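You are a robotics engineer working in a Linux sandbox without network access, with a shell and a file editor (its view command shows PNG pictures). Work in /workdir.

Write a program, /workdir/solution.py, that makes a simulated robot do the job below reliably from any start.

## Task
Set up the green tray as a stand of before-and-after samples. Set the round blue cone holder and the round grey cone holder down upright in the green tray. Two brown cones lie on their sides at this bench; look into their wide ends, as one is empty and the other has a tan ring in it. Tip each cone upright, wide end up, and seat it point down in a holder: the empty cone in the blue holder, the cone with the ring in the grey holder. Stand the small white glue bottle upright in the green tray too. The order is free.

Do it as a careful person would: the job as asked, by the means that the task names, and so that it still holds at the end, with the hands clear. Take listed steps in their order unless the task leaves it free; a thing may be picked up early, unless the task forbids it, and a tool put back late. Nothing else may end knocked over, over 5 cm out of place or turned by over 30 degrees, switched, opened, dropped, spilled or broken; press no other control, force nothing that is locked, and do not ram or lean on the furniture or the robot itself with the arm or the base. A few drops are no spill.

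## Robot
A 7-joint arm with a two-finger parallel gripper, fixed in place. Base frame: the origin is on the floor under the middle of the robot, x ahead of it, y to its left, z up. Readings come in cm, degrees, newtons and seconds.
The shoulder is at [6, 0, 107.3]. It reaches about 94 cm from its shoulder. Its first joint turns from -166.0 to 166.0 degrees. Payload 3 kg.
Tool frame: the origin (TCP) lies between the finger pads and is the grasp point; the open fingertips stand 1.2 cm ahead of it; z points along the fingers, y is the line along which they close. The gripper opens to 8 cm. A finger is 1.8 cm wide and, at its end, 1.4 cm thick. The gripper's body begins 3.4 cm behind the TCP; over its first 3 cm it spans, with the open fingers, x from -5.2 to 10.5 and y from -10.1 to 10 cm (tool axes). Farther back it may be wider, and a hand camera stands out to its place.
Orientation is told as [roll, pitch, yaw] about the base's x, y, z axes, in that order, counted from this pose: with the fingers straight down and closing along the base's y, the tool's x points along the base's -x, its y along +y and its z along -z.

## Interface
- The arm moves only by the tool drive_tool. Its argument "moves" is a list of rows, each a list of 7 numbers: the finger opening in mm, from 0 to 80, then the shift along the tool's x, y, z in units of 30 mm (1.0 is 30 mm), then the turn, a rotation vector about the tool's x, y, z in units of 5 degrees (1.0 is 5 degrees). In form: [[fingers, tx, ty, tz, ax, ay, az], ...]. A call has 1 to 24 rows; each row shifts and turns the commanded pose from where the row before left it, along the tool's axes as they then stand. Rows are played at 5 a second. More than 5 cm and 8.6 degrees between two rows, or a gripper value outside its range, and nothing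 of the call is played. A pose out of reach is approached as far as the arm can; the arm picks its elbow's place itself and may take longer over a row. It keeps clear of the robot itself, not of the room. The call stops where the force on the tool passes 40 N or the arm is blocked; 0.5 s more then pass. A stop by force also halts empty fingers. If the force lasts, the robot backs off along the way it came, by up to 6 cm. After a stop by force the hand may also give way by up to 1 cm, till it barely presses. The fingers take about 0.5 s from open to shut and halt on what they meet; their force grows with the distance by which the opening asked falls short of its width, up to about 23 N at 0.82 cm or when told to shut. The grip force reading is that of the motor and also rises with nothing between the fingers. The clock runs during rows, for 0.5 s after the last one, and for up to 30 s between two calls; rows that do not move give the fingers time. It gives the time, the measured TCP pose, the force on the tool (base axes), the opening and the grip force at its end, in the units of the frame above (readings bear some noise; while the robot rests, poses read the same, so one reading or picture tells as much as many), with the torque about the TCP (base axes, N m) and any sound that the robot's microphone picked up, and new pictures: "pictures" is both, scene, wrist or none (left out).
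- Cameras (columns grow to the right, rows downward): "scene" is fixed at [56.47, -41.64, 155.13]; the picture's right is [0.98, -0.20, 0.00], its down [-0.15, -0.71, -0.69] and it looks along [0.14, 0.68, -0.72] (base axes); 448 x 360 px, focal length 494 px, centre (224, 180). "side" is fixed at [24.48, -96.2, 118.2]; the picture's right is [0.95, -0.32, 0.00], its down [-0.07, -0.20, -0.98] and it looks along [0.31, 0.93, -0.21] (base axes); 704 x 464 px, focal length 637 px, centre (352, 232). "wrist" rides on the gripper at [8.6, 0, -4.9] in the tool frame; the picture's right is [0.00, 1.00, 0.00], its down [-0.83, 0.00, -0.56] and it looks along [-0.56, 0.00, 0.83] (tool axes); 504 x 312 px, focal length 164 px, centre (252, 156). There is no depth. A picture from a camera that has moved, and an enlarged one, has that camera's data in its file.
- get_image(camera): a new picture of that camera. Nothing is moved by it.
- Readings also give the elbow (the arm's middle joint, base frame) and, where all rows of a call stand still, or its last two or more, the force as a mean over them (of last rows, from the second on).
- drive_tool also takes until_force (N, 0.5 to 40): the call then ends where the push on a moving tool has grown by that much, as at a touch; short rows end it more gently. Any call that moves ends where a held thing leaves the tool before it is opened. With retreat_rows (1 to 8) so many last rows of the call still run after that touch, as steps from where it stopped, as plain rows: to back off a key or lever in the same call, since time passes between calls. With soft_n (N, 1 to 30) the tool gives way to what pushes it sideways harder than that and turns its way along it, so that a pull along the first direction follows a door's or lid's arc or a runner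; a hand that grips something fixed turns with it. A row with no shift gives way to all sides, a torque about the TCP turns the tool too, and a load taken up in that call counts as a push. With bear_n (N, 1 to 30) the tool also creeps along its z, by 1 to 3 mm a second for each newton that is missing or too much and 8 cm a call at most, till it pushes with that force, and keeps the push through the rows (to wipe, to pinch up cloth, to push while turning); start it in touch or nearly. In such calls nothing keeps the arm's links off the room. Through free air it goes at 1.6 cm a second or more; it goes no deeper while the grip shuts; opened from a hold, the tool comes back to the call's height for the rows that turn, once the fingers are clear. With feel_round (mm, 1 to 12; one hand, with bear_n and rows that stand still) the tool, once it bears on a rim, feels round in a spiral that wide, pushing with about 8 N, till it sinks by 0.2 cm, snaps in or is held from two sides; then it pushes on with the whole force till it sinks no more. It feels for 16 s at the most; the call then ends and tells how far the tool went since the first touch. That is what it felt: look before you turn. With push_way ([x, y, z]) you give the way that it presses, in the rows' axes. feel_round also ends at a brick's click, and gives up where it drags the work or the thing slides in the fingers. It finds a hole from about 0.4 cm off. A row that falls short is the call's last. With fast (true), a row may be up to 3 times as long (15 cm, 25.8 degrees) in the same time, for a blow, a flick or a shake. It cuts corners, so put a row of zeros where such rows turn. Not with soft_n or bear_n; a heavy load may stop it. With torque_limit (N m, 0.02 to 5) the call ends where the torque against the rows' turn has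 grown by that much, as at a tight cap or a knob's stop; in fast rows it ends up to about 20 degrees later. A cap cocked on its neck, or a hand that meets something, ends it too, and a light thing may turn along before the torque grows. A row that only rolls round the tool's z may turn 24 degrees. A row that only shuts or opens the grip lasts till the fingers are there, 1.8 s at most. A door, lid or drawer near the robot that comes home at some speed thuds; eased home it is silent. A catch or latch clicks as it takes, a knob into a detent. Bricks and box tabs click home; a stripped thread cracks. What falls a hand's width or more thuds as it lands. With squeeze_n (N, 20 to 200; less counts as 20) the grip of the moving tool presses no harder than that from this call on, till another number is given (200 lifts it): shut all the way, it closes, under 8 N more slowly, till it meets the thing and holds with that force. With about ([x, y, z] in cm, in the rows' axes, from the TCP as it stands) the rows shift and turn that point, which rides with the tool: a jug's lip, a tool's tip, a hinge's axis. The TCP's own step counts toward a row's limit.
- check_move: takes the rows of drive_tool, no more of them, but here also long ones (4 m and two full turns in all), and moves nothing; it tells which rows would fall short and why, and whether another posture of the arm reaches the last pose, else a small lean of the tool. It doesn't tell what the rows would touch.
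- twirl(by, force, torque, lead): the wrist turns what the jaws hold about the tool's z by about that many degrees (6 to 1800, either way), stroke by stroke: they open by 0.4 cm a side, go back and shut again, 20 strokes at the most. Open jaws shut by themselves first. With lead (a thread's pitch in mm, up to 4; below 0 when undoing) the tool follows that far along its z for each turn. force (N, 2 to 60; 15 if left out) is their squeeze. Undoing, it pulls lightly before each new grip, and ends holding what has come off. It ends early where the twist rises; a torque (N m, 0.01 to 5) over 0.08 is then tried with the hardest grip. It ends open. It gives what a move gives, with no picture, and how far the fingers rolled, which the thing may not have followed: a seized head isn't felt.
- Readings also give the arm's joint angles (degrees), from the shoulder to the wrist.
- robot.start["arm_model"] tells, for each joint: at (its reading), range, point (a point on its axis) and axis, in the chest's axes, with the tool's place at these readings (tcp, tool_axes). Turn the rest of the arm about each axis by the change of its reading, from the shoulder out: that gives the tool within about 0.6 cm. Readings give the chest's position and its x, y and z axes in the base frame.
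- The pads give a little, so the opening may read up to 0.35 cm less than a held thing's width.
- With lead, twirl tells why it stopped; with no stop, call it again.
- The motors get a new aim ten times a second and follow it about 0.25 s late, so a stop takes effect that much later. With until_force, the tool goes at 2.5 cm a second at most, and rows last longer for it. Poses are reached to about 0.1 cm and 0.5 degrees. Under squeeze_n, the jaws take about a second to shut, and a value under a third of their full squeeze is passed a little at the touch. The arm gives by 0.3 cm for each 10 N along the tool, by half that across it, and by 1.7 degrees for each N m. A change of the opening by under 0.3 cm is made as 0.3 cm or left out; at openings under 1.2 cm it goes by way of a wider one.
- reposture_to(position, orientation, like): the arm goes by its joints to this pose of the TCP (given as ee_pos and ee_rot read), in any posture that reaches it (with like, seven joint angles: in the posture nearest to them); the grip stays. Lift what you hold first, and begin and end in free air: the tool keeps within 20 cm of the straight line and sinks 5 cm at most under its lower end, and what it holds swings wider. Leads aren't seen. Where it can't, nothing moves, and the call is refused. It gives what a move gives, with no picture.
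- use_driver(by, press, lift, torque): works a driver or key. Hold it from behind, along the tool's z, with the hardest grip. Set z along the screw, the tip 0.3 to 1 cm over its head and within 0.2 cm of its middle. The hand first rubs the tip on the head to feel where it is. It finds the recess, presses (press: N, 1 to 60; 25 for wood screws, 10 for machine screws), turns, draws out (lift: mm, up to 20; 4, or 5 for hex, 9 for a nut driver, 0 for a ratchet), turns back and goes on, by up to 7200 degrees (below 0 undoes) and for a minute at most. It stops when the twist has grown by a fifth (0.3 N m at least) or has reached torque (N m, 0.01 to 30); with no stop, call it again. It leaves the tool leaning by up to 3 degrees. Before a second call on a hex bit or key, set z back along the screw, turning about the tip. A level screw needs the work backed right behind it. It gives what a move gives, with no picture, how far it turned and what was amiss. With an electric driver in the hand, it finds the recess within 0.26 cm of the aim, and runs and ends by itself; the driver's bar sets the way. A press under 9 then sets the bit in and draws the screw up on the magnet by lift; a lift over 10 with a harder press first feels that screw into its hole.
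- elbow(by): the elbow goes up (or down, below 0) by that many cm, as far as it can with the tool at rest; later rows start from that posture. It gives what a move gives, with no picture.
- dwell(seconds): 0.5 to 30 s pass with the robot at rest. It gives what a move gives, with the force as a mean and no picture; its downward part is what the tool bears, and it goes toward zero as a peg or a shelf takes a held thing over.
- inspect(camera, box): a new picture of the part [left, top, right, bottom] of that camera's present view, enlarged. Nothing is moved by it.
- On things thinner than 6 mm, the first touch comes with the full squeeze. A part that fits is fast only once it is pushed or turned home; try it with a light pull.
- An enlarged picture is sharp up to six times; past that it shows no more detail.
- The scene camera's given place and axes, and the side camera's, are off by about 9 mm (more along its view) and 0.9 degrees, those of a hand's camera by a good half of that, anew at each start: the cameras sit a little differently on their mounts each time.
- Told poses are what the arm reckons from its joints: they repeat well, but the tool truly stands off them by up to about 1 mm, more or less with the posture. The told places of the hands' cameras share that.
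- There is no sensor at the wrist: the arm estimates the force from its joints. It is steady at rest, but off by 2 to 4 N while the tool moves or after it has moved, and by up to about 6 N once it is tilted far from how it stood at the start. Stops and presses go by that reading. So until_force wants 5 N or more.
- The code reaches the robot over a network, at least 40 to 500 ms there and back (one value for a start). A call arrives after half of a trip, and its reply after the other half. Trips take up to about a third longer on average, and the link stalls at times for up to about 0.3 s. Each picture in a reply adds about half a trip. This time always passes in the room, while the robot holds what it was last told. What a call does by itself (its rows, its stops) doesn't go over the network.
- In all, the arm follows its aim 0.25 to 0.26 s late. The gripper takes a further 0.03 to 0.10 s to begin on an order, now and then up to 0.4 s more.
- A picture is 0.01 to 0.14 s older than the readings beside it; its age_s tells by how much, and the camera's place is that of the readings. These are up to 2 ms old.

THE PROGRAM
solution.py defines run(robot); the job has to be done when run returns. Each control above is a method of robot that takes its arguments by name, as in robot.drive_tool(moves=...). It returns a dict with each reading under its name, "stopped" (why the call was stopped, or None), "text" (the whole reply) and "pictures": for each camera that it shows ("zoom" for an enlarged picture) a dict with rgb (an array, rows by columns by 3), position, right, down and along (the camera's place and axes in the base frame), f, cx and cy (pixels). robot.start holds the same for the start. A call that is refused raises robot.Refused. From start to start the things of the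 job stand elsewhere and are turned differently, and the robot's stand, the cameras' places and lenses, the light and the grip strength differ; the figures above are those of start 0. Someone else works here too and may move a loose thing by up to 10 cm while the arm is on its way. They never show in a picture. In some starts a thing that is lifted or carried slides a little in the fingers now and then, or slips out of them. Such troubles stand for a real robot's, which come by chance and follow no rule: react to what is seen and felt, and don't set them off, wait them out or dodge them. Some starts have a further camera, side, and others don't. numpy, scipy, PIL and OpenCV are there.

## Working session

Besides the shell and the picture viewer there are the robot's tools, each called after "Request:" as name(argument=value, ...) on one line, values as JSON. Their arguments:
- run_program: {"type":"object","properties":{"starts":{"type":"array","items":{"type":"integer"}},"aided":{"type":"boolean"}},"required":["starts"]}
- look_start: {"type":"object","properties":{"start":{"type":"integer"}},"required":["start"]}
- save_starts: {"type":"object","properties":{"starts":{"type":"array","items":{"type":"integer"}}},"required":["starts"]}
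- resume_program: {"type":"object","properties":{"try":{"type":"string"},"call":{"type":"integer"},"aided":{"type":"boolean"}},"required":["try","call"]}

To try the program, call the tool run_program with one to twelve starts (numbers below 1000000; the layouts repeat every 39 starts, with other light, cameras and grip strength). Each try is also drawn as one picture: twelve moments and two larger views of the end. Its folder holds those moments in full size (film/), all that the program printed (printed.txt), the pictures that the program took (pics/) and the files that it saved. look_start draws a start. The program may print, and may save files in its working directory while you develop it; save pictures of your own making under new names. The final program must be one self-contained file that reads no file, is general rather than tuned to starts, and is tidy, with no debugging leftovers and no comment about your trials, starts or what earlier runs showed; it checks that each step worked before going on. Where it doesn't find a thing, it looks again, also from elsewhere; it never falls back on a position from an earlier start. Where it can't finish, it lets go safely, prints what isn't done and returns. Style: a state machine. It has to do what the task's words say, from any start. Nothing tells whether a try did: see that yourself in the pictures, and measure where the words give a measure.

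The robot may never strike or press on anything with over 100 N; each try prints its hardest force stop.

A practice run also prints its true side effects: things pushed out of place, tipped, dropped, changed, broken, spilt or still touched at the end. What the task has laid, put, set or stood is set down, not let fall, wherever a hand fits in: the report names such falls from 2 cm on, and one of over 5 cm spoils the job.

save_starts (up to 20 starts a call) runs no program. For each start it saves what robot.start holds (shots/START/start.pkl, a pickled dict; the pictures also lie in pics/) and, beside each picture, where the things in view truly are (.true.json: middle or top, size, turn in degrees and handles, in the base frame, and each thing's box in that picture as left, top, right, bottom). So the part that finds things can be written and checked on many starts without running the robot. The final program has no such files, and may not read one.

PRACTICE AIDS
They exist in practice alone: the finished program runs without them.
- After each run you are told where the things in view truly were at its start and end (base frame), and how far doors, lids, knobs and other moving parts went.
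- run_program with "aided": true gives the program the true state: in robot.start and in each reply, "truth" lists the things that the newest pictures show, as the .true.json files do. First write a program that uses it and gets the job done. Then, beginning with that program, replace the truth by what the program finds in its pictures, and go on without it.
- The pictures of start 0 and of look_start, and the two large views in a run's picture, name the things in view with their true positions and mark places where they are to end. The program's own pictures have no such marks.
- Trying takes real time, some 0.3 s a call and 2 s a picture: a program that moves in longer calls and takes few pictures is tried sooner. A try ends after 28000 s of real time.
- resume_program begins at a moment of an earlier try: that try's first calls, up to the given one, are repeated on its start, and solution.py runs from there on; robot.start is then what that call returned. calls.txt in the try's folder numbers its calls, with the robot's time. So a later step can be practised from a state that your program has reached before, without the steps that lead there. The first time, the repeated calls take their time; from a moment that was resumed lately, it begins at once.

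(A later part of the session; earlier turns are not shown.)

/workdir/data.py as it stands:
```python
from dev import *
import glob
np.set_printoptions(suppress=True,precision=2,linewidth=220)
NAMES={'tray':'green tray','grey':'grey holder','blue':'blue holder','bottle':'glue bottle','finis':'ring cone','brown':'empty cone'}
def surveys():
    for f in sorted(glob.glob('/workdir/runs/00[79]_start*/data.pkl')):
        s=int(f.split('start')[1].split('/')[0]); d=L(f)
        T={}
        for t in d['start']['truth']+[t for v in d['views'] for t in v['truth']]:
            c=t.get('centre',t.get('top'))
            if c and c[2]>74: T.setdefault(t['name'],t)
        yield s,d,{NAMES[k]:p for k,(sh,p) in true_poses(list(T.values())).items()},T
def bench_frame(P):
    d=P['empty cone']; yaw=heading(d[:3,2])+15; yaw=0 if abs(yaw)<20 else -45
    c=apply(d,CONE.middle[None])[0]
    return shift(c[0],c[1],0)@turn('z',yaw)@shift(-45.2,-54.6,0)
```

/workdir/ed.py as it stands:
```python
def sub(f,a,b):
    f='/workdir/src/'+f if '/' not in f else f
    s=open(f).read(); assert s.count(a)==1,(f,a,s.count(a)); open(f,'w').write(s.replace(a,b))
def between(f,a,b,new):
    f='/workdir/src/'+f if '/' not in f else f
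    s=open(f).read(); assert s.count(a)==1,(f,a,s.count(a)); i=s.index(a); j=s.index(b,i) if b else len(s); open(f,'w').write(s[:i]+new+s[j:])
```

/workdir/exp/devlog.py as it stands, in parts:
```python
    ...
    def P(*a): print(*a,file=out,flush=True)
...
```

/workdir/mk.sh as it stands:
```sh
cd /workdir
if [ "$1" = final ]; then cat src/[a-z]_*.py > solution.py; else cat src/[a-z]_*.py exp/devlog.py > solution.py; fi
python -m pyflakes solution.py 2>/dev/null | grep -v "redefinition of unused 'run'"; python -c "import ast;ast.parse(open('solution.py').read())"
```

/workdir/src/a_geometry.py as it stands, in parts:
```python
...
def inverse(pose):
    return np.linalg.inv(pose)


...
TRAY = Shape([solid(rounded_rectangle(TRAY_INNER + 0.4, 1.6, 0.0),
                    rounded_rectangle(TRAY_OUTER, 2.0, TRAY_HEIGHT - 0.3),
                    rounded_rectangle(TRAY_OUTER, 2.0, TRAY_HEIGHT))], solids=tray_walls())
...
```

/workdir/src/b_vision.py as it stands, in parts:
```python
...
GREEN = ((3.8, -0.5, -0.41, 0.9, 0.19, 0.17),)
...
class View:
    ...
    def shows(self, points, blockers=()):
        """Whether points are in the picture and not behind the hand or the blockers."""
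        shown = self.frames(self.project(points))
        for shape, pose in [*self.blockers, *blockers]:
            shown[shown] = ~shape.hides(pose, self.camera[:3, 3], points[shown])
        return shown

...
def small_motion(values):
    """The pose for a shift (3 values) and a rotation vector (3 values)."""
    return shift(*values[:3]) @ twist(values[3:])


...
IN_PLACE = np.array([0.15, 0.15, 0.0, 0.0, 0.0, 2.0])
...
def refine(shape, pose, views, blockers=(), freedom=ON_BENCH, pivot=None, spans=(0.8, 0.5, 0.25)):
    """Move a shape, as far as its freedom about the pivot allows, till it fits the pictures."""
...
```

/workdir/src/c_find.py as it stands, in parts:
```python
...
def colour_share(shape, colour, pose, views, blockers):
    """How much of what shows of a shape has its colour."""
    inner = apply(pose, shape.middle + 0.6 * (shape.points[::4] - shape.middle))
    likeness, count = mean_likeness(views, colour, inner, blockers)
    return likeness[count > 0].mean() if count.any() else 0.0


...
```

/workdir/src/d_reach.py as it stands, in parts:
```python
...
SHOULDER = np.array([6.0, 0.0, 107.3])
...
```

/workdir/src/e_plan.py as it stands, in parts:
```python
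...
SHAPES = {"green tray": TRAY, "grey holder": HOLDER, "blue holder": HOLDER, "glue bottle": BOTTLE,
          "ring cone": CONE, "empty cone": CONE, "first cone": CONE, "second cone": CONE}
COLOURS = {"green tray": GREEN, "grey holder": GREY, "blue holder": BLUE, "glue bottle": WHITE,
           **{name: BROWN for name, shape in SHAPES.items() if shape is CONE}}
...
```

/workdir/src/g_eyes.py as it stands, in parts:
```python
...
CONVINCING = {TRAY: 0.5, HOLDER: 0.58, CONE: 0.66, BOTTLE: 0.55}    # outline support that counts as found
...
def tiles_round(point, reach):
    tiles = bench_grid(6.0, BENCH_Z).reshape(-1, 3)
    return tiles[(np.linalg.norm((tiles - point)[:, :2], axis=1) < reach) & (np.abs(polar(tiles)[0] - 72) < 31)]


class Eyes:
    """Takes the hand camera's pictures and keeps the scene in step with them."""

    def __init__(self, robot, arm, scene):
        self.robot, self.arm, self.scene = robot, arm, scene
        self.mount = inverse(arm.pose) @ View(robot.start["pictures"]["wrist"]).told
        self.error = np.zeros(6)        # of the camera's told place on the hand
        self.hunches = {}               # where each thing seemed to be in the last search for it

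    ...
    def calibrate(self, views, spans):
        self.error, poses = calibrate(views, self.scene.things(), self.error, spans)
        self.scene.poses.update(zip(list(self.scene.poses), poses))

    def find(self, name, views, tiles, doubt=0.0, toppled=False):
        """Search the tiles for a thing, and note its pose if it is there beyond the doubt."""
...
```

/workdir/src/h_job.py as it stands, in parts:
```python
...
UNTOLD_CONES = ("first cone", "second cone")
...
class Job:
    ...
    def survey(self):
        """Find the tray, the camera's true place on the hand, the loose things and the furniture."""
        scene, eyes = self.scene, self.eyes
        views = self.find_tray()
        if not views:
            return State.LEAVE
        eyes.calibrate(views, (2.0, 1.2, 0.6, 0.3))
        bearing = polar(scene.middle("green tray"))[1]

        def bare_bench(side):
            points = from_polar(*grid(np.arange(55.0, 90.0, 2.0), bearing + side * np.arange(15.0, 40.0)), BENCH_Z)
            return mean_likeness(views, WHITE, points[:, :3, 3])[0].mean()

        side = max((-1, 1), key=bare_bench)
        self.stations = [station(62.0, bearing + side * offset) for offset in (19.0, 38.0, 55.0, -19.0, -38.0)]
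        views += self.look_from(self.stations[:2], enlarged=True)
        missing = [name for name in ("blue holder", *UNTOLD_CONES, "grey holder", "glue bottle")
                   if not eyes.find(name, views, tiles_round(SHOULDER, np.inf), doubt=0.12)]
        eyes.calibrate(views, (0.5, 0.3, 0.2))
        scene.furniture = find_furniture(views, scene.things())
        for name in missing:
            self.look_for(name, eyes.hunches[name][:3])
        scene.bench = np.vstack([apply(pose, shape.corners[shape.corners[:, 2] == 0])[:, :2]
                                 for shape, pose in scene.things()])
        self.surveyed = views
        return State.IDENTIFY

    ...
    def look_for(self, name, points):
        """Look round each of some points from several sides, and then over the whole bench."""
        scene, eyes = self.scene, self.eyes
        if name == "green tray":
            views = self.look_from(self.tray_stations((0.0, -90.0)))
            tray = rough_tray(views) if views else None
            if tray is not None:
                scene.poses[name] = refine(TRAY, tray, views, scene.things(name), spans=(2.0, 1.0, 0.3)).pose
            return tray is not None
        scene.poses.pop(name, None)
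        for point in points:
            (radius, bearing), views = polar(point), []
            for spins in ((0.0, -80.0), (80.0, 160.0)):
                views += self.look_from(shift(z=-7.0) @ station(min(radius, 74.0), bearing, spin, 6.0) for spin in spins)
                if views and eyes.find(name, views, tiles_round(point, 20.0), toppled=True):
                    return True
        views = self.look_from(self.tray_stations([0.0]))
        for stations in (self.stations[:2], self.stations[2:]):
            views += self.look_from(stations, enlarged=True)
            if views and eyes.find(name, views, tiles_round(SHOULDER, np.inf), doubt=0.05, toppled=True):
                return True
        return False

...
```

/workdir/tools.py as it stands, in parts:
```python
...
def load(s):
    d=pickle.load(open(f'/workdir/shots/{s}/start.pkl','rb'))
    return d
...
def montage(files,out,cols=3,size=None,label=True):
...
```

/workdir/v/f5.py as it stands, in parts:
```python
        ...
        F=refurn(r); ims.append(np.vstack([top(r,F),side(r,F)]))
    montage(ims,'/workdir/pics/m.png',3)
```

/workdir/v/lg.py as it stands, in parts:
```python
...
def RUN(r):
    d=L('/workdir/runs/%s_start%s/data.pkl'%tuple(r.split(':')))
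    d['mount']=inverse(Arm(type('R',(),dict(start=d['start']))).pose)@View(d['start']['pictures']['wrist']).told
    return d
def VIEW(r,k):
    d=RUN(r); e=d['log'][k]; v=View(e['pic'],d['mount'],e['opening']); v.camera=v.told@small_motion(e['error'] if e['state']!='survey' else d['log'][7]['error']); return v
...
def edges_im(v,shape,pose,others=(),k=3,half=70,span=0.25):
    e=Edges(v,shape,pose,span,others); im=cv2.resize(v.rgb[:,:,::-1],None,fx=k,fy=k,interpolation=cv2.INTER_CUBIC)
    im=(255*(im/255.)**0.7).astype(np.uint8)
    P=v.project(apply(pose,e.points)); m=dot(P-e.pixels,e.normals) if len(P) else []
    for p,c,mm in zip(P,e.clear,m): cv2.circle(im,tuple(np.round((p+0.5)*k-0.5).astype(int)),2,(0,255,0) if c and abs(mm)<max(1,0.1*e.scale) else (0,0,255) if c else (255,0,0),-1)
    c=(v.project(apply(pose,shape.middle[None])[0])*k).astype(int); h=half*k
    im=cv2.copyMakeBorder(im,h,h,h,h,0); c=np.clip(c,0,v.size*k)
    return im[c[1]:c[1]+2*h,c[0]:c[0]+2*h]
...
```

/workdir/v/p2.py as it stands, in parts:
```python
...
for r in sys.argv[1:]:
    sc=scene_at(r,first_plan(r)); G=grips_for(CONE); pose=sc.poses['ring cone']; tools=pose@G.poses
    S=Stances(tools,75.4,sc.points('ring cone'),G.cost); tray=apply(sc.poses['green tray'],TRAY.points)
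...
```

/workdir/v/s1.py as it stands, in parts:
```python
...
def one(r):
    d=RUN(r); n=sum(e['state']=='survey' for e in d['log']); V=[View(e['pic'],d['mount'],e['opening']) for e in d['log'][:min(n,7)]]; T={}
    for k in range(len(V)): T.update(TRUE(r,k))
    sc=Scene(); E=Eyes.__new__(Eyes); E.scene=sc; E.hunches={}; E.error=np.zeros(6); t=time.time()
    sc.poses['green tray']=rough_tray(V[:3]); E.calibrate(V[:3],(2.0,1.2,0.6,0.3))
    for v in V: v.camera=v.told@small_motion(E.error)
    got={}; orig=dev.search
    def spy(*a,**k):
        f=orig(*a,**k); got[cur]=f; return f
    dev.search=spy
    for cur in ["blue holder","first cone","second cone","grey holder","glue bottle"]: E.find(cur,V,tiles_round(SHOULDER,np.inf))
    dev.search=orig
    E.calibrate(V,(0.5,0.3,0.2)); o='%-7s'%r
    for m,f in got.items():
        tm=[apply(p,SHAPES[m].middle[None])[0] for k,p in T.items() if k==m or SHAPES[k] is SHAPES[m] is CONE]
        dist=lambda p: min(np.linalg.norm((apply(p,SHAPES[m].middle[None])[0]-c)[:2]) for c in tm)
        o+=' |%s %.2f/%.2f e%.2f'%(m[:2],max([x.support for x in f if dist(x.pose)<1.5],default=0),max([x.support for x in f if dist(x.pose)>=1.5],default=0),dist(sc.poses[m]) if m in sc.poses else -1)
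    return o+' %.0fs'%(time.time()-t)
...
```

View /workdir/runs/019_start9/film.png

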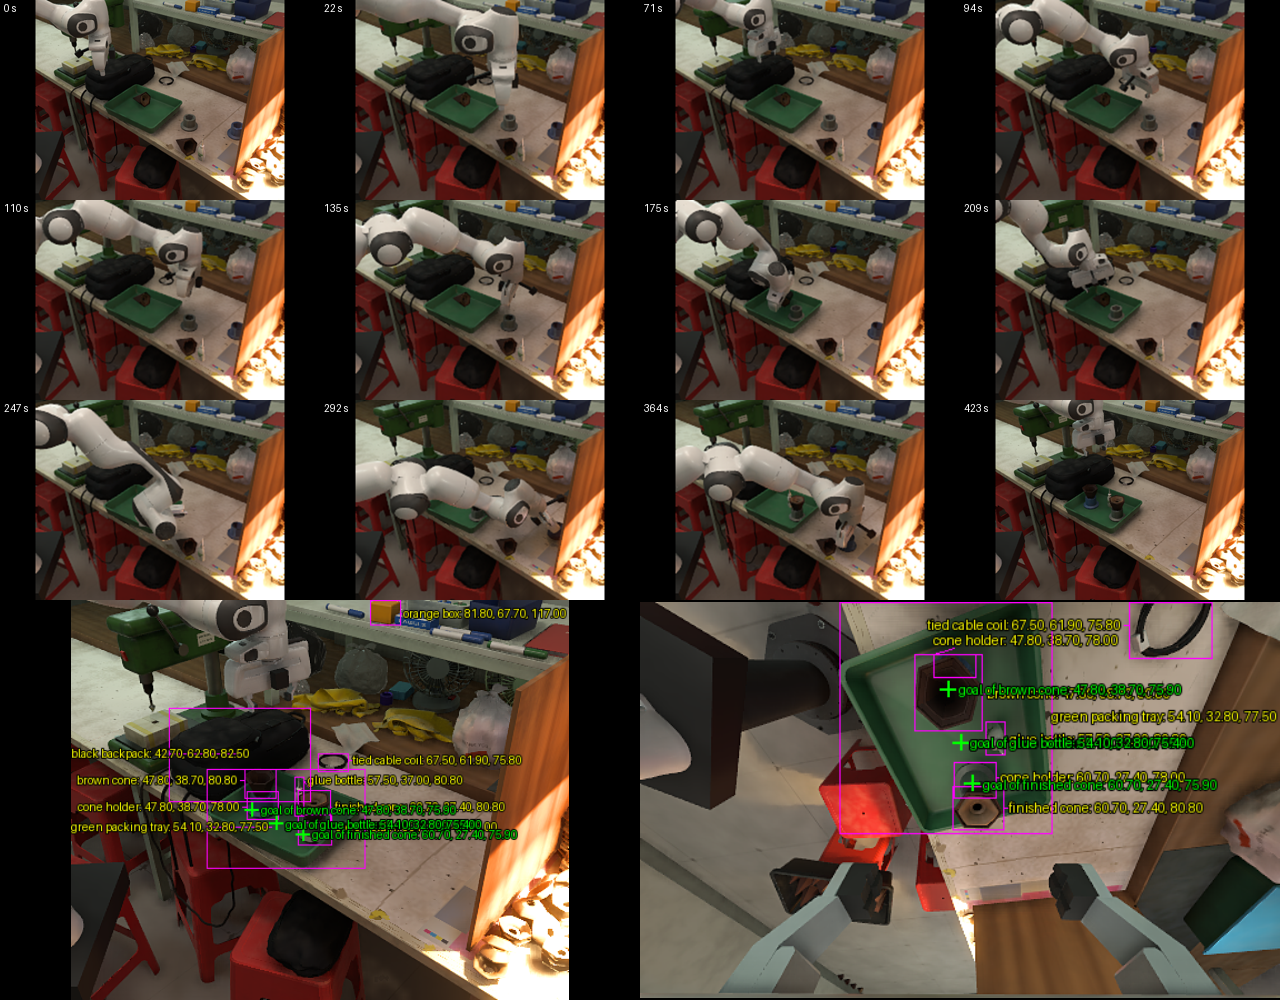

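```bash
cd /workdir/v; export OMP_NUM_THREADS=1 OPENBLAS_NUM_THREADS=1; cat s1.py | head -30; cat > s2.py <<'E'
from lg import *
r=sys.argv[1]; d=RUN(r); n=next(k for k,x in enumerate(d['log']) if x['state']!='survey'); P=d['log'][n]['poses']
V=[VIEW(r,k) for k in range(7)]
for v in V: v.camera=v.told@small_motion(d['log'][n]['error'])
print([round(v.grain,3) for v in V]); ims=[]
for name,p in P.items():
    others=[(SHAPES[a],q) for a,q in P.items() if a!=name]
    f=refine(SHAPES[name],p,V,others); print(name,'%.2f'%f.support,CONVINCING[SHAPES[name]],'%.2f'%colour_share(SHAPES[name],COLOURS[name],f.pose,V,others),[ '%.2f'%refine(SHAPES[name],f.pose,[v],others,IN_PLACE*0.01,spans=(0.25,)).support for v in V])
    if name!='green tray':
        for k in (1,3,4,6): ims.append(edges_im(V[k],SHAPES[name],f.pose,others,k=3,half=45))
montage(ims,'/workdir/pics/m.png',4)
E
python s2.py 019:10
```

```text
from lg import *
import dev, multiprocessing as mp, glob, os, time
if 'TG' in os.environ: dev.TINT_GAIN=float(os.environ['TG'])
def one(r):
    d=RUN(r); n=sum(e['state']=='survey' for e in d['log']); V=[View(e['pic'],d['mount'],e['opening']) for e in d['log'][:min(n,7)]]; T={}
    for k in range(len(V)): T.update(TRUE(r,k))
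    sc=Scene(); E=Eyes.__new__(Eyes); E.scene=sc; E.hunches={}; E.error=np.zeros(6); t=time.time()
    sc.poses['green tray']=rough_tray(V[:3]); E.calibrate(V[:3],(2.0,1.2,0.6,0.3))
    for v in V: v.camera=v.told@small_motion(E.error)
    got={}; orig=dev.search
    def spy(*a,**k):
        f=orig(*a,**k); got[cur]=f; return f
    dev.search=spy
    for cur in ["blue holder","first cone","second cone","grey holder","glue bottle"]: E.find(cur,V,tiles_round(SHOULDER,np.inf))
    dev.search=orig
    E.calibrate(V,(0.5,0.3,0.2)); o='%-7s'%r
    for m,f in got.items():
        tm=[apply(p,SHAPES[m].middle[None])[0] for k,p in T.items() if k==m or SHAPES[k] is SHAPES[m] is CONE]
        dist=lambda p: min(np.linalg.norm((apply(p,SHAPES[m].middle[None])[0]-c)[:2]) for c in tm)
        o+=' |%s %.2f/%.2f e%.2f'%(m[:2],max([x.support for x in f if dist(x.pose)<1.5],default=0),max([x.support for x in f if dist(x.pose)>=1.5],default=0),dist(sc.poses[m]) if m in sc.poses else -1)
    return o+' %.0fs'%(time.time()-t)
if __name__=='__main__':
    cv2.setNumThreads(1)
    rs=['%s:%s'%(f.split('/')[3][:3],f.split('start')[1].split('/')[0]) for g in sys.argv[1:] for f in sorted(glob.glob('/workdir/runs/%s_start*/data.pkl'%g))]
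    with mp.Pool(2) as P: print('\n'.join(P.map(one,rs,1)))
[np.float32(0.116), np.float32(0.12), np.float32(0.122), np.float32(0.139), np.float32(0.111), np.float32(0.154), np.float32(0.134)]
green tray 0.82 0.5 0.93 ['0.80', '0.94', '0.71', '0.94', '0.95', '0.43', '0.67']
grey holder 0.87 0.58 0.93 ['0.00', '0.90', '0.59', '0.83', '0.82', '0.93', '0.92']
blue holder 0.80 0.58 0.98 ['0.00', '0.72', '0.57', '0.84', '0.86', '0.83', '0.85']
first cone 0.85 0.66 0.88 ['0.85', '0.89', '1.00', '0.88', '0.83', '0.70', '0.00']
second cone 0.91 0.66 0.99 ['0.00', '0.86', '0.71', '0.97', '1.00', '0.93', '0.91']
glue bottle 0.69 0.55 0.99 ['0.00', '0.68', '0.58', '0.71', '0.75', '0.62', '0.61']
```

View /workdir/pics/m.png

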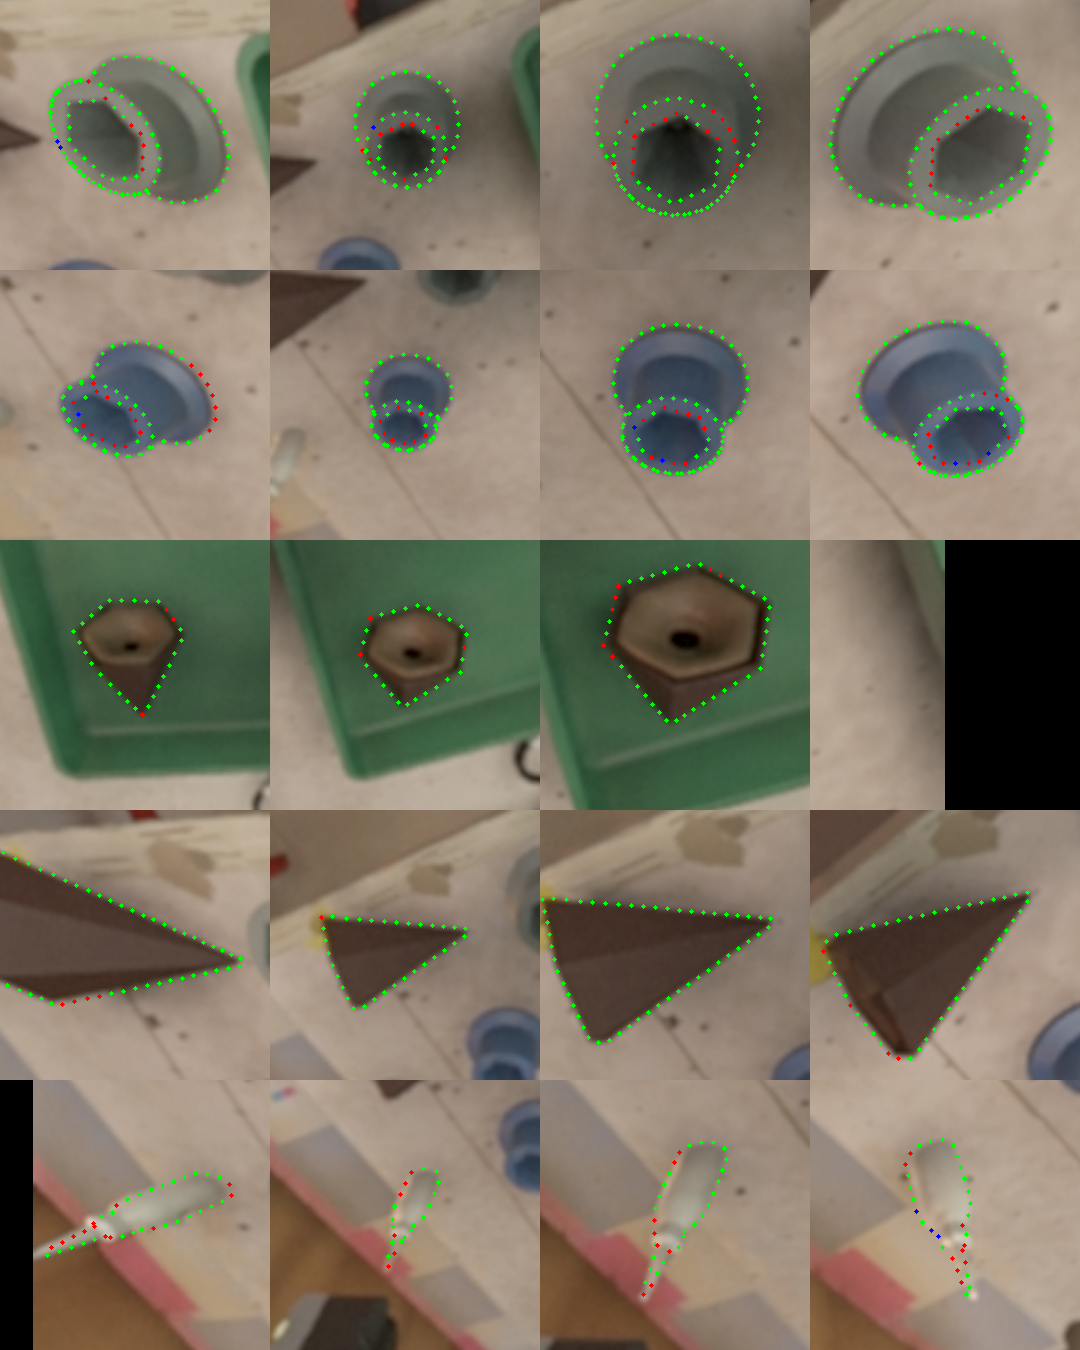

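```bash
cd /workdir/v; export OMP_NUM_THREADS=1 OPENBLAS_NUM_THREADS=1; cat > s3.py <<'E'
from lg import *
import multiprocessing as mp, glob
def one(r):
    d=RUN(r); n=next(k for k,x in enumerate(d['log']) if x['state']=='approach'); 
    first=d['log'][3]['error']; fin=d['log'][n]['error']
    nf=open('/workdir/runs/%s_start%s/dev.txt'%tuple(r.split(':'))).read().split('survey   ->')[0].count('False')
    return '%-7s %d diff %s  final %s'%(r,nf,first-fin,fin)
if __name__=='__main__':
    rs=['%s:%s'%(f.split('/')[3][:3],f.split('start')[1].split('/')[0]) for g in sys.argv[1:] for f in sorted(glob.glob('/workdir/runs/%s_start*/data.pkl'%g))]
    for r in rs: print(one(r))
E
python s3.py 019 018 017
```

```text
019:0   0 diff [-0.14 -0.07 -0.04 -0.15  0.11  0.33]  final [-0.09 -0.32 -0.71  0.02 -0.35 -0.49]
019:1   1 diff [ 0.23 -0.03 -0.09 -0.09 -0.37  0.08]  final [-0.52 -0.57  1.2  -0.26  0.33 -0.1 ]
019:10  6 diff [ 0.04  0.05 -0.22 -0.21 -0.16  0.42]  final [ 0.02 -0.33 -0.01  0.09  0.43 -0.23]
019:27  0 diff [-0.16 -0.13 -0.07 -0.25  0.17  0.24]  final [-0.26  0.26 -0.39  0.23 -0.43 -0.35]
019:34  0 diff [-0.16 -0.05 -0.02 -0.09  0.14  0.34]  final [ 0.18  0.08 -0.27  0.23 -0.07 -0.31]
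019:35  0 diff [ 0.06 -0.08 -0.03 -0.12 -0.12  0.17]  final [ 0.13  0.23 -0.18  0.02  0.34  0.09]
019:36  0 diff [-0.02 -0.09 -0.06 -0.11  0.15 -0.35]  final [ 0.05  0.04  0.47  0.07 -0.06  0.5 ]
019:38  0 diff [-0.23 -0.06 -0.07 -0.12  0.42 -0.13]  final [ 0.18  0.12 -0.2  -0.11 -0.16  0.28]
019:6   0 diff [-0.04 -0.02 -0.11 -0.15 -0.    0.15]  final [ 0.25 -0.18  0.16 -0.2   0.04 -0.17]
019:9   0 diff [ 0.09 -0.09 -0.01 -0.12 -0.17  0.12]  final [-0.38  0.27 -0.03 -0.13  0.03 -0.06]
018:10  6 diff [ 0.06  0.04 -0.22 -0.23 -0.19  0.42]  final [ 0.01 -0.32  0.    0.11  0.44 -0.23]
018:24  3 diff [-0.09 -0.02 -0.06 -0.08 -0.07  0.68]  final [ 0.24 -0.04  0.62  0.05  0.26 -0.64]
018:25  0 diff [ 0.11  0.05 -0.03  0.09 -0.09 -0.14]  final [-0.25 -0.15 -0.69 -0.48  0.03  0.28]
018:27  0 diff [-0.17 -0.18 -0.07 -0.31  0.17  0.26]  final [-0.25  0.3  -0.39  0.29 -0.43 -0.37]
018:29  1 diff [-0.07 -0.03 -0.08 -0.09  0.14  0.03]  final [ 0.31 -0.76  0.38  0.31  0.01  0.07]
018:30  1 diff [-0.12  0.15 -0.2   0.    0.16  0.28]  final [-0.02  0.01  0.32 -0.55 -0.26 -0.24]
018:32  3 diff [-0.07 -0.02 -0.11 -0.08  0.01  0.45]  final [-0.05  0.11 -0.84 -0.43 -0.19 -0.33]
018:33  0 diff [-0.06 -0.03 -0.05 -0.07  0.03  0.36]  final [ 0.   -0.73  0.5   0.53 -0.18 -0.3 ]
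018:4   0 diff [-0.23  0.08 -0.1   0.06  0.41  0.04]  final [ 0.73 -0.57  0.21  0.07  0.09  0.22]
018:7   0 diff [-0.08  0.01 -0.02  0.01  0.06  0.22]  final [ 0.06 -0.32  0.63  0.08 -0.01 -0.29]
017:10  6 diff [ 0.06  0.04 -0.22 -0.24 -0.19  0.41]  final [ 0.02 -0.33 -0.01  0.11  0.44 -0.23]
017:16  0 diff [-0.04  0.02 -0.01  0.03  0.09  0.05]  final [-0.2  -0.41  0.73 -0.19 -0.12 -0.01]
017:19  0 diff [-0.21 -0.21 -0.08 -0.33  0.43 -0.35]  final [-0.13  0.3  -0.88  0.51 -0.66  0.34]
017:20  0 diff [-0.24 -0.07 -0.16 -0.21  0.32  0.26]  final [ 0.1  -0.18 -1.22  0.22 -0.43 -0.27]
017:21  1 diff [-0.3   0.09 -0.1   0.05  0.37  0.42]  final [ 0.51 -0.25 -0.06 -0.19  0.2  -0.2 ]
017:22  0 diff [-0.2   0.12  0.04  0.19  0.22  0.29]  final [ 0.17 -0.32 -1.17 -0.41 -0.3  -0.34]
017:23  2 diff [-0.38 -0.12 -0.1  -0.24  0.8  -0.62]  final [ 0.72 -0.34 -0.25 -0.01 -0.57  0.73]
017:24  3 diff [-0.08 -0.02 -0.06 -0.09 -0.08  0.68]  final [ 0.24 -0.04  0.62  0.05  0.27 -0.63]
017:25  0 diff [ 0.11  0.04 -0.02  0.08 -0.09 -0.13]  final [-0.24 -0.13 -0.69 -0.46  0.03  0.28]
017:26  0 diff [-0.13 -0.03  0.01 -0.04  0.16  0.13]  final [-0.05  0.29  0.01 -0.19 -0.27 -0.12]
017:27  0 diff [-0.18 -0.17 -0.07 -0.3   0.2   0.27]  final [-0.26  0.3  -0.39  0.27 -0.42 -0.37]
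017:28  0 diff [-0.07 -0.11 -0.08 -0.19  0.08  0.21]  final [ 0.22 -0.11  0.25  0.47  0.1  -0.  ]
```

```bash
cd /workdir/v; export OMP_NUM_THREADS=1 OPENBLAS_NUM_THREADS=1; grep -n "green tray GONE" ../runs/01[3-9]_start*/dev.txt | cut -c1-120; cat > s4.py <<'E'
from lg import *
r='019:10'; d=RUN(r); ims=[]
for k in (46,47):
    e=d['log'][k]; P=dict(e['poses']); v=VIEW(r,k); P['ring cone']=v.tool@inverse(e['move']['grip'])
    others=[(SHAPES[a],q) for a,q in P.items() if a!='green tray']
    f=refine(TRAY,P['green tray'],[v],others,IN_PLACE,spans=(0.35,0.25)); print(k,e['state'],f.support,f.share,colour_share(TRAY,GREEN,f.pose,[v],others))
    ims.append(edges_im(v,TRAY,f.pose,others,k=2,half=220))
montage(ims,'/workdir/pics/m.png',2)
E
python s4.py
```

```text
../runs/016_start10/dev.txt:31:      track green tray GONE green err [1.37 8.83 0.  ] yaw -1 tilt 0/0
../runs/019_start10/dev.txt:66:      track green tray GONE green err [-0.13  0.02  0.  ] yaw -0 tilt 0/0
46 grasp 0.5263157894736842 0.3838383838383838 0.0
47 carry 0.375 0.2909090909090909 0.0
```

View /workdir/pics/m.png

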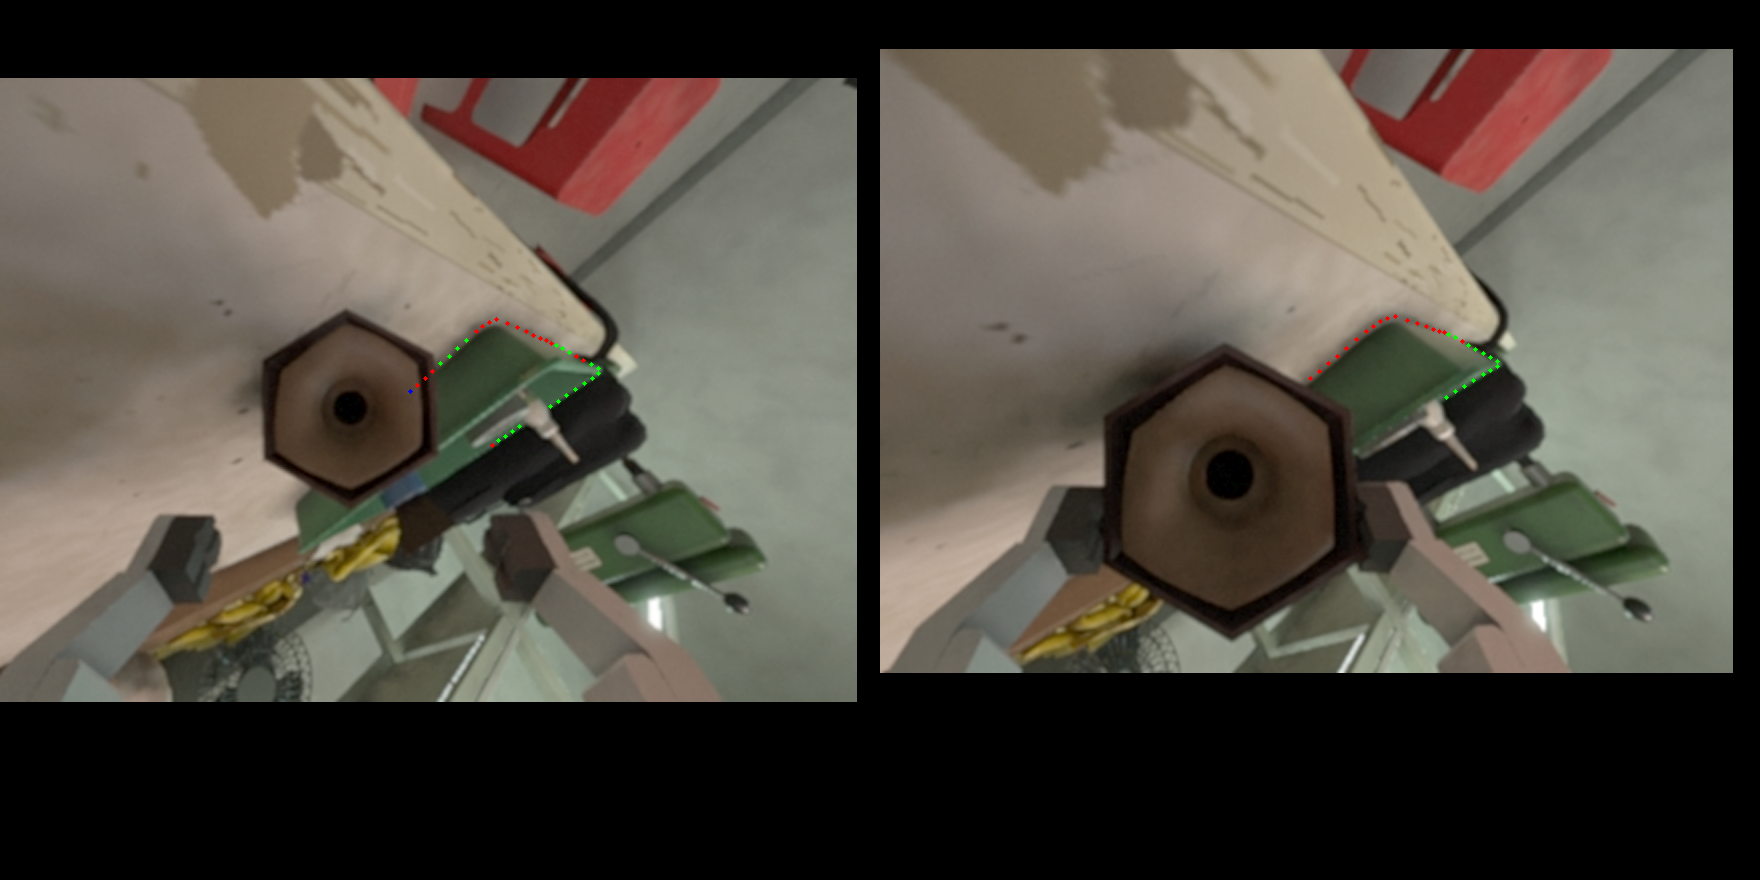

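```bash
cd /workdir; export OMP_NUM_THREADS=1 OPENBLAS_NUM_THREADS=1; python - <<'E'
from ed import *
sub('c_find.py','''    """How much of what shows of a shape has its colour."""''','''    """How much of what shows of a shape has its colour; a half if nothing shows."""''')
sub('c_find.py','if count.any() else 0.0','if count.any() else 0.5')
sub('h_job.py','''        missing = [name for name in ("blue holder", *UNTOLD_CONES, "grey holder", "glue bottle")
                   if not eyes.find(name, views, tiles_round(SHOULDER, np.inf), doubt=0.12)]
        eyes.calibrate(views, (0.5, 0.3, 0.2))
''','''        missing = ["blue holder", *UNTOLD_CONES, "grey holder", "glue bottle"]
        for _ in range(2):
            missing = [name for name in missing if not eyes.find(name, views, WHOLE_BENCH, doubt=0.12)]
            eyes.calibrate(views, (0.5, 0.3, 0.2))
''')
sub('h_job.py','eyes.find(name, views, tiles_round(SHOULDER, np.inf), doubt=0.05','eyes.find(name, views, WHOLE_BENCH, doubt=0.05')
sub('g_eyes.py','''class Eyes:''','''WHOLE_BENCH = tiles_round(SHOULDER, np.inf)


class Eyes:''')
E
bash mk.sh; python - <<'E'
import json,glob,numpy as np
rows=[]
for s in range(39):
    T={}
    for f in glob.glob('shots/%d/pics/*.true.json'%s):
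        d=json.load(open(f)); d=d if isinstance(d,list) else d.get('things',d)
        for t in d: T[t['name']]=t
    o=''
    for n in ('glue bottle','blue cone holder','grey cone holder','green packing tray'):
        c=T[n].get('centre',T[n].get('top',T[n].get('middle'))); o+=' %s r=%.1f a=%.0f'%(n[:4],np.hypot(c[0]-6,c[1]),np.degrees(np.arctan2(c[1],c[0]-6)))
    print(s,o, T['glue bottle'].get('yaw'))
E
```

```text
0  glue r=90.6 a=6 blue r=89.0 a=14 grey r=77.7 a=18 gree r=57.2 a=34 178.0
1  glue r=90.8 a=61 blue r=85.4 a=72 grey r=66.7 a=66 gree r=71.3 a=84 -26.0
2  glue r=77.4 a=56 blue r=81.4 a=68 grey r=62.2 a=64 gree r=66.4 a=84 -42.0
3  glue r=88.3 a=7 blue r=80.9 a=16 grey r=57.8 a=17 gree r=62.4 a=37 81.0
4  glue r=90.2 a=5 blue r=84.8 a=23 grey r=72.0 a=19 gree r=62.4 a=37 28.0
5  glue r=84.3 a=3 blue r=89.5 a=14 grey r=65.4 a=21 gree r=67.6 a=38 27.0
6  glue r=77.1 a=41 blue r=87.0 a=55 grey r=78.4 a=62 gree r=70.0 a=80 0.0
7  glue r=88.2 a=48 blue r=85.1 a=69 grey r=62.2 a=64 gree r=66.4 a=84 57.0
8  glue r=81.0 a=-1 blue r=91.2 a=9 grey r=59.2 a=16 gree r=62.4 a=37 148.0
9  glue r=71.1 a=-1 blue r=90.2 a=8 grey r=72.0 a=16 gree r=58.2 a=34 -59.0
10  glue r=88.1 a=55 blue r=81.0 a=63 grey r=66.7 a=66 gree r=72.6 a=85 -173.0
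11  glue r=90.1 a=56 blue r=77.7 a=70 grey r=65.2 a=66 gree r=66.4 a=84 -147.0
12  glue r=74.2 a=45 blue r=84.4 a=56 grey r=62.2 a=64 gree r=66.4 a=84 15.0
13  glue r=79.8 a=50 blue r=87.7 a=60 grey r=77.1 a=67 gree r=66.4 a=84 120.0
14  glue r=73.1 a=46 blue r=89.8 a=72 grey r=85.6 a=61 gree r=63.3 a=83 48.0
15  glue r=78.8 a=-1 blue r=91.0 a=8 grey r=59.2 a=16 gree r=62.4 a=37 53.0
16  glue r=79.7 a=50 blue r=88.6 a=53 grey r=85.4 a=69 gree r=66.4 a=84 177.0
17  glue r=86.8 a=59 blue r=82.0 a=50 grey r=62.2 a=64 gree r=66.4 a=84 -21.0
18  glue r=76.6 a=49 blue r=90.3 a=72 grey r=62.2 a=64 gree r=66.4 a=84 -5.0
19  glue r=88.7 a=54 blue r=83.9 a=61 grey r=66.7 a=66 gree r=71.3 a=84 -161.0
20  glue r=89.1 a=54 blue r=82.2 a=65 grey r=62.2 a=64 gree r=66.4 a=84 111.0
21  glue r=86.3 a=60 blue r=85.0 a=68 grey r=66.7 a=66 gree r=71.3 a=84 -53.0
22  glue r=80.7 a=42 blue r=78.3 a=62 grey r=62.2 a=64 gree r=66.4 a=84 0.0
23  glue r=84.1 a=5 blue r=90.9 a=17 grey r=78.2 a=23 gree r=62.4 a=37 -112.0
24  glue r=86.5 a=-0 blue r=88.8 a=26 grey r=59.2 a=16 gree r=62.3 a=37 -104.0
25  glue r=86.0 a=46 blue r=78.4 a=60 grey r=62.2 a=64 gree r=66.4 a=84 86.0
26  glue r=85.5 a=6 blue r=88.6 a=16 grey r=63.7 a=18 gree r=67.3 a=38 175.0
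27  glue r=77.2 a=-5 blue r=83.0 a=33 grey r=59.2 a=16 gree r=58.9 a=37 79.0
28  glue r=81.9 a=52 blue r=80.3 a=64 grey r=65.5 a=65 gree r=66.4 a=84 16.0
29  glue r=86.8 a=60 blue r=90.7 a=71 grey r=66.7 a=66 gree r=71.3 a=84 -158.0
30  glue r=74.3 a=-3 blue r=87.9 a=11 grey r=72.0 a=19 gree r=63.6 a=37 55.0
31  glue r=93.6 a=4 blue r=90.5 a=23 grey r=59.2 a=16 gree r=62.3 a=37 -50.0
32  glue r=84.8 a=57 blue r=85.0 a=66 grey r=62.2 a=64 gree r=66.4 a=84 -157.0
33  glue r=76.9 a=50 blue r=86.7 a=66 grey r=62.2 a=64 gree r=66.4 a=84 30.0
34  glue r=75.3 a=43 blue r=81.4 a=56 grey r=62.2 a=64 gree r=66.4 a=84 -70.0
35  glue r=86.9 a=1 blue r=89.7 a=10 grey r=57.9 a=16 gree r=62.3 a=37 169.0
36  glue r=86.1 a=53 blue r=91.0 a=72 grey r=62.2 a=64 gree r=66.4 a=84 -16.0
37  glue r=89.7 a=52 blue r=81.4 a=67 grey r=62.2 a=64 gree r=66.4 a=84 -140.0
38  glue r=83.7 a=48 blue r=90.9 a=62 grey r=62.2 a=64 gree r=66.4 a=84 70.0
```

Request:
look_start(start=31)

```text
time_s: 0.0
ee_pos: [41.28, 22.32, 97.68]
ee_rot: [0.0, 0.0, 0.0]
ft_force: [0.0, 0.0, 0.0]
wrist_torque: [0.0, 0.0, 0.0]
opening: 8.0
grip_force: 0.0
joint angles: [32.2, -14.4, 0.1, 149.8, 0.1, 44.5, 32.3]
elbow: [6.09, 0.1, 139.99]
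chest position: [-0.02, 0.01, 107.29]
chest axes: [[1.0, 0.0004, 0.0], [-0.0004, 1.0, 0.0], [0.0, 0.0, 1.0]]
pictures: runs/020_start31/pics/000_scene.png, runs/020_start31/pics/000_wrist.png, runs/020_start31/pics/000_side.png
```

View /workdir/runs/020_start31/pics/000_scene.png

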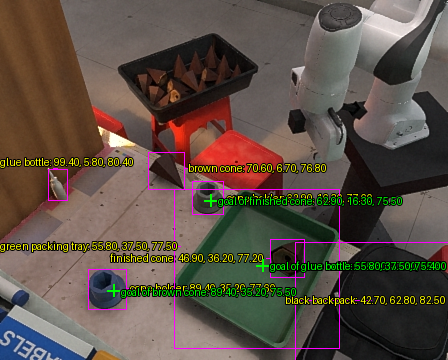

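View /workdir/runs/020_start31/pics/000_side.png

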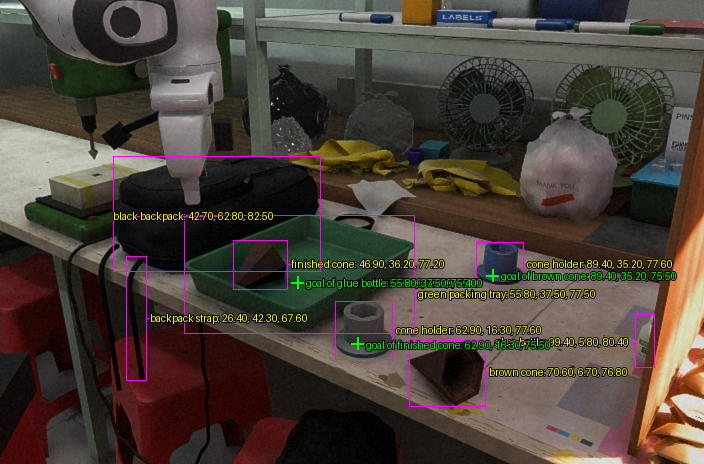

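```bash
cd /workdir; python - <<'E'
import pickle,numpy as np
np.set_printoptions(suppress=True,precision=3,linewidth=200)
d=pickle.load(open('shots/31/start.pkl','rb')); m=d['arm_model']
for k,v in m.items(): print(k,np.array(v) if not isinstance(v,str) else v)
E
cat shots/31/pics/*scene.true.json | python -c "
import json,sys
d=json.load(sys.stdin); d=d if isinstance(d,list) else d['things']
for t in d: print({k:v for k,v in t.items() if k!='box'})" | cut -c1-200 | head -12
```

```text
at [ 32.18 -14.37   0.1  149.84   0.05  44.54  32.26]
range [[-164.  164.]
 [ -99.   99.]
 [-164.  164.]
 [   6.  174.]
 [-164.  164.]
 [ -33.  179.]
 [-209.  119.]]
point [[ 6.    0.    0.  ]
 [ 6.    0.    0.  ]
 [-0.64 -4.18 30.61]
 [ 6.12  0.09 32.66]
 [33.86 17.6  11.07]
 [33.86 17.6  11.07]
 [41.3  22.3   0.37]]
axis [[ 0.     0.     1.   ]
 [-0.533  0.846  0.   ]
 [-0.21  -0.132  0.969]
 [-0.534  0.846 -0.   ]
 [ 0.593  0.374 -0.713]
 [-0.533  0.846  0.   ]
 [-0.     0.    -1.   ]]
slides [False False False False False False False]
tcp [41.3  22.3  -9.63]
tool_axes [[-1.  0.  0.]
 [ 0.  1.  0.]
 [-0.  0. -1.]]
{'name': 'cone holder', 'centre': [89.4, 35.2, 77.6], 'size': [8.4, 8.0, 5.2], 'yaw': 83.0, 'tilt': 0, 'foot_top_z': [75.0, 80.2]}
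{'name': 'green packing tray', 'top': [55.8, 37.5, 75.4], 'size': [22.8, 27.8], 'yaw': -45.0}
{'name': 'cone holder', 'centre': [62.9, 16.3, 77.6], 'size': [8.4, 8.0, 5.2], 'yaw': -45.0, 'tilt': 0, 'foot_top_z': [75.0, 80.2]}
{'name': 'brown cone', 'centre': [70.6, 6.7, 76.8], 'size': [8.2, 7.1, 9.9], 'yaw': 30.0, 'tilt': 71, 'foot_top_z': [71.8, 81.7]}
{'name': 'blue cone holder', 'top': [89.4, 35.2, 75.5], 'size': [3.6, 3.6], 'yaw': 83.0}
{'name': 'finished cone', 'centre': [46.9, 36.2, 77.2], 'size': [8.2, 7.1, 9.9], 'yaw': 130.0, 'tilt': 71, 'foot_top_z': [72.2, 82.1]}
{'name': 'grey cone holder', 'top': [62.9, 16.3, 75.5], 'size': [3.6, 3.6], 'yaw': -45.0}
{'name': 'glue bottle', 'centre': [99.4, 5.8, 80.4], 'size': [3.4, 2.3, 10.8], 'yaw': -50.0, 'tilt': 0, 'foot_top_z': [75.0, 85.8]}
{'name': 'green packing tray', 'centre': [55.8, 37.5, 77.5], 'size': [25.0, 30.0, 5.0], 'yaw': -45.0, 'tilt': 0, 'foot_top_z': [75.0, 80.0]}
{'name': 'backpack strap', 'centre': [26.4, 42.3, 67.6], 'corners': [[28.5, 46.5, 77.1], [28.5, 46.5, 77.1], [26.0, 41.6, 71.0], [26.0, 41.6, 71.0]], 'top_z': 77.2}
{'name': 'black backpack', 'centre': [42.7, 62.8, 82.5], 'size': [23.0, 45.3, 15.0], 'yaw': -45.0, 'tilt': 0, 'foot_top_z': [75.0, 90.0]}
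```

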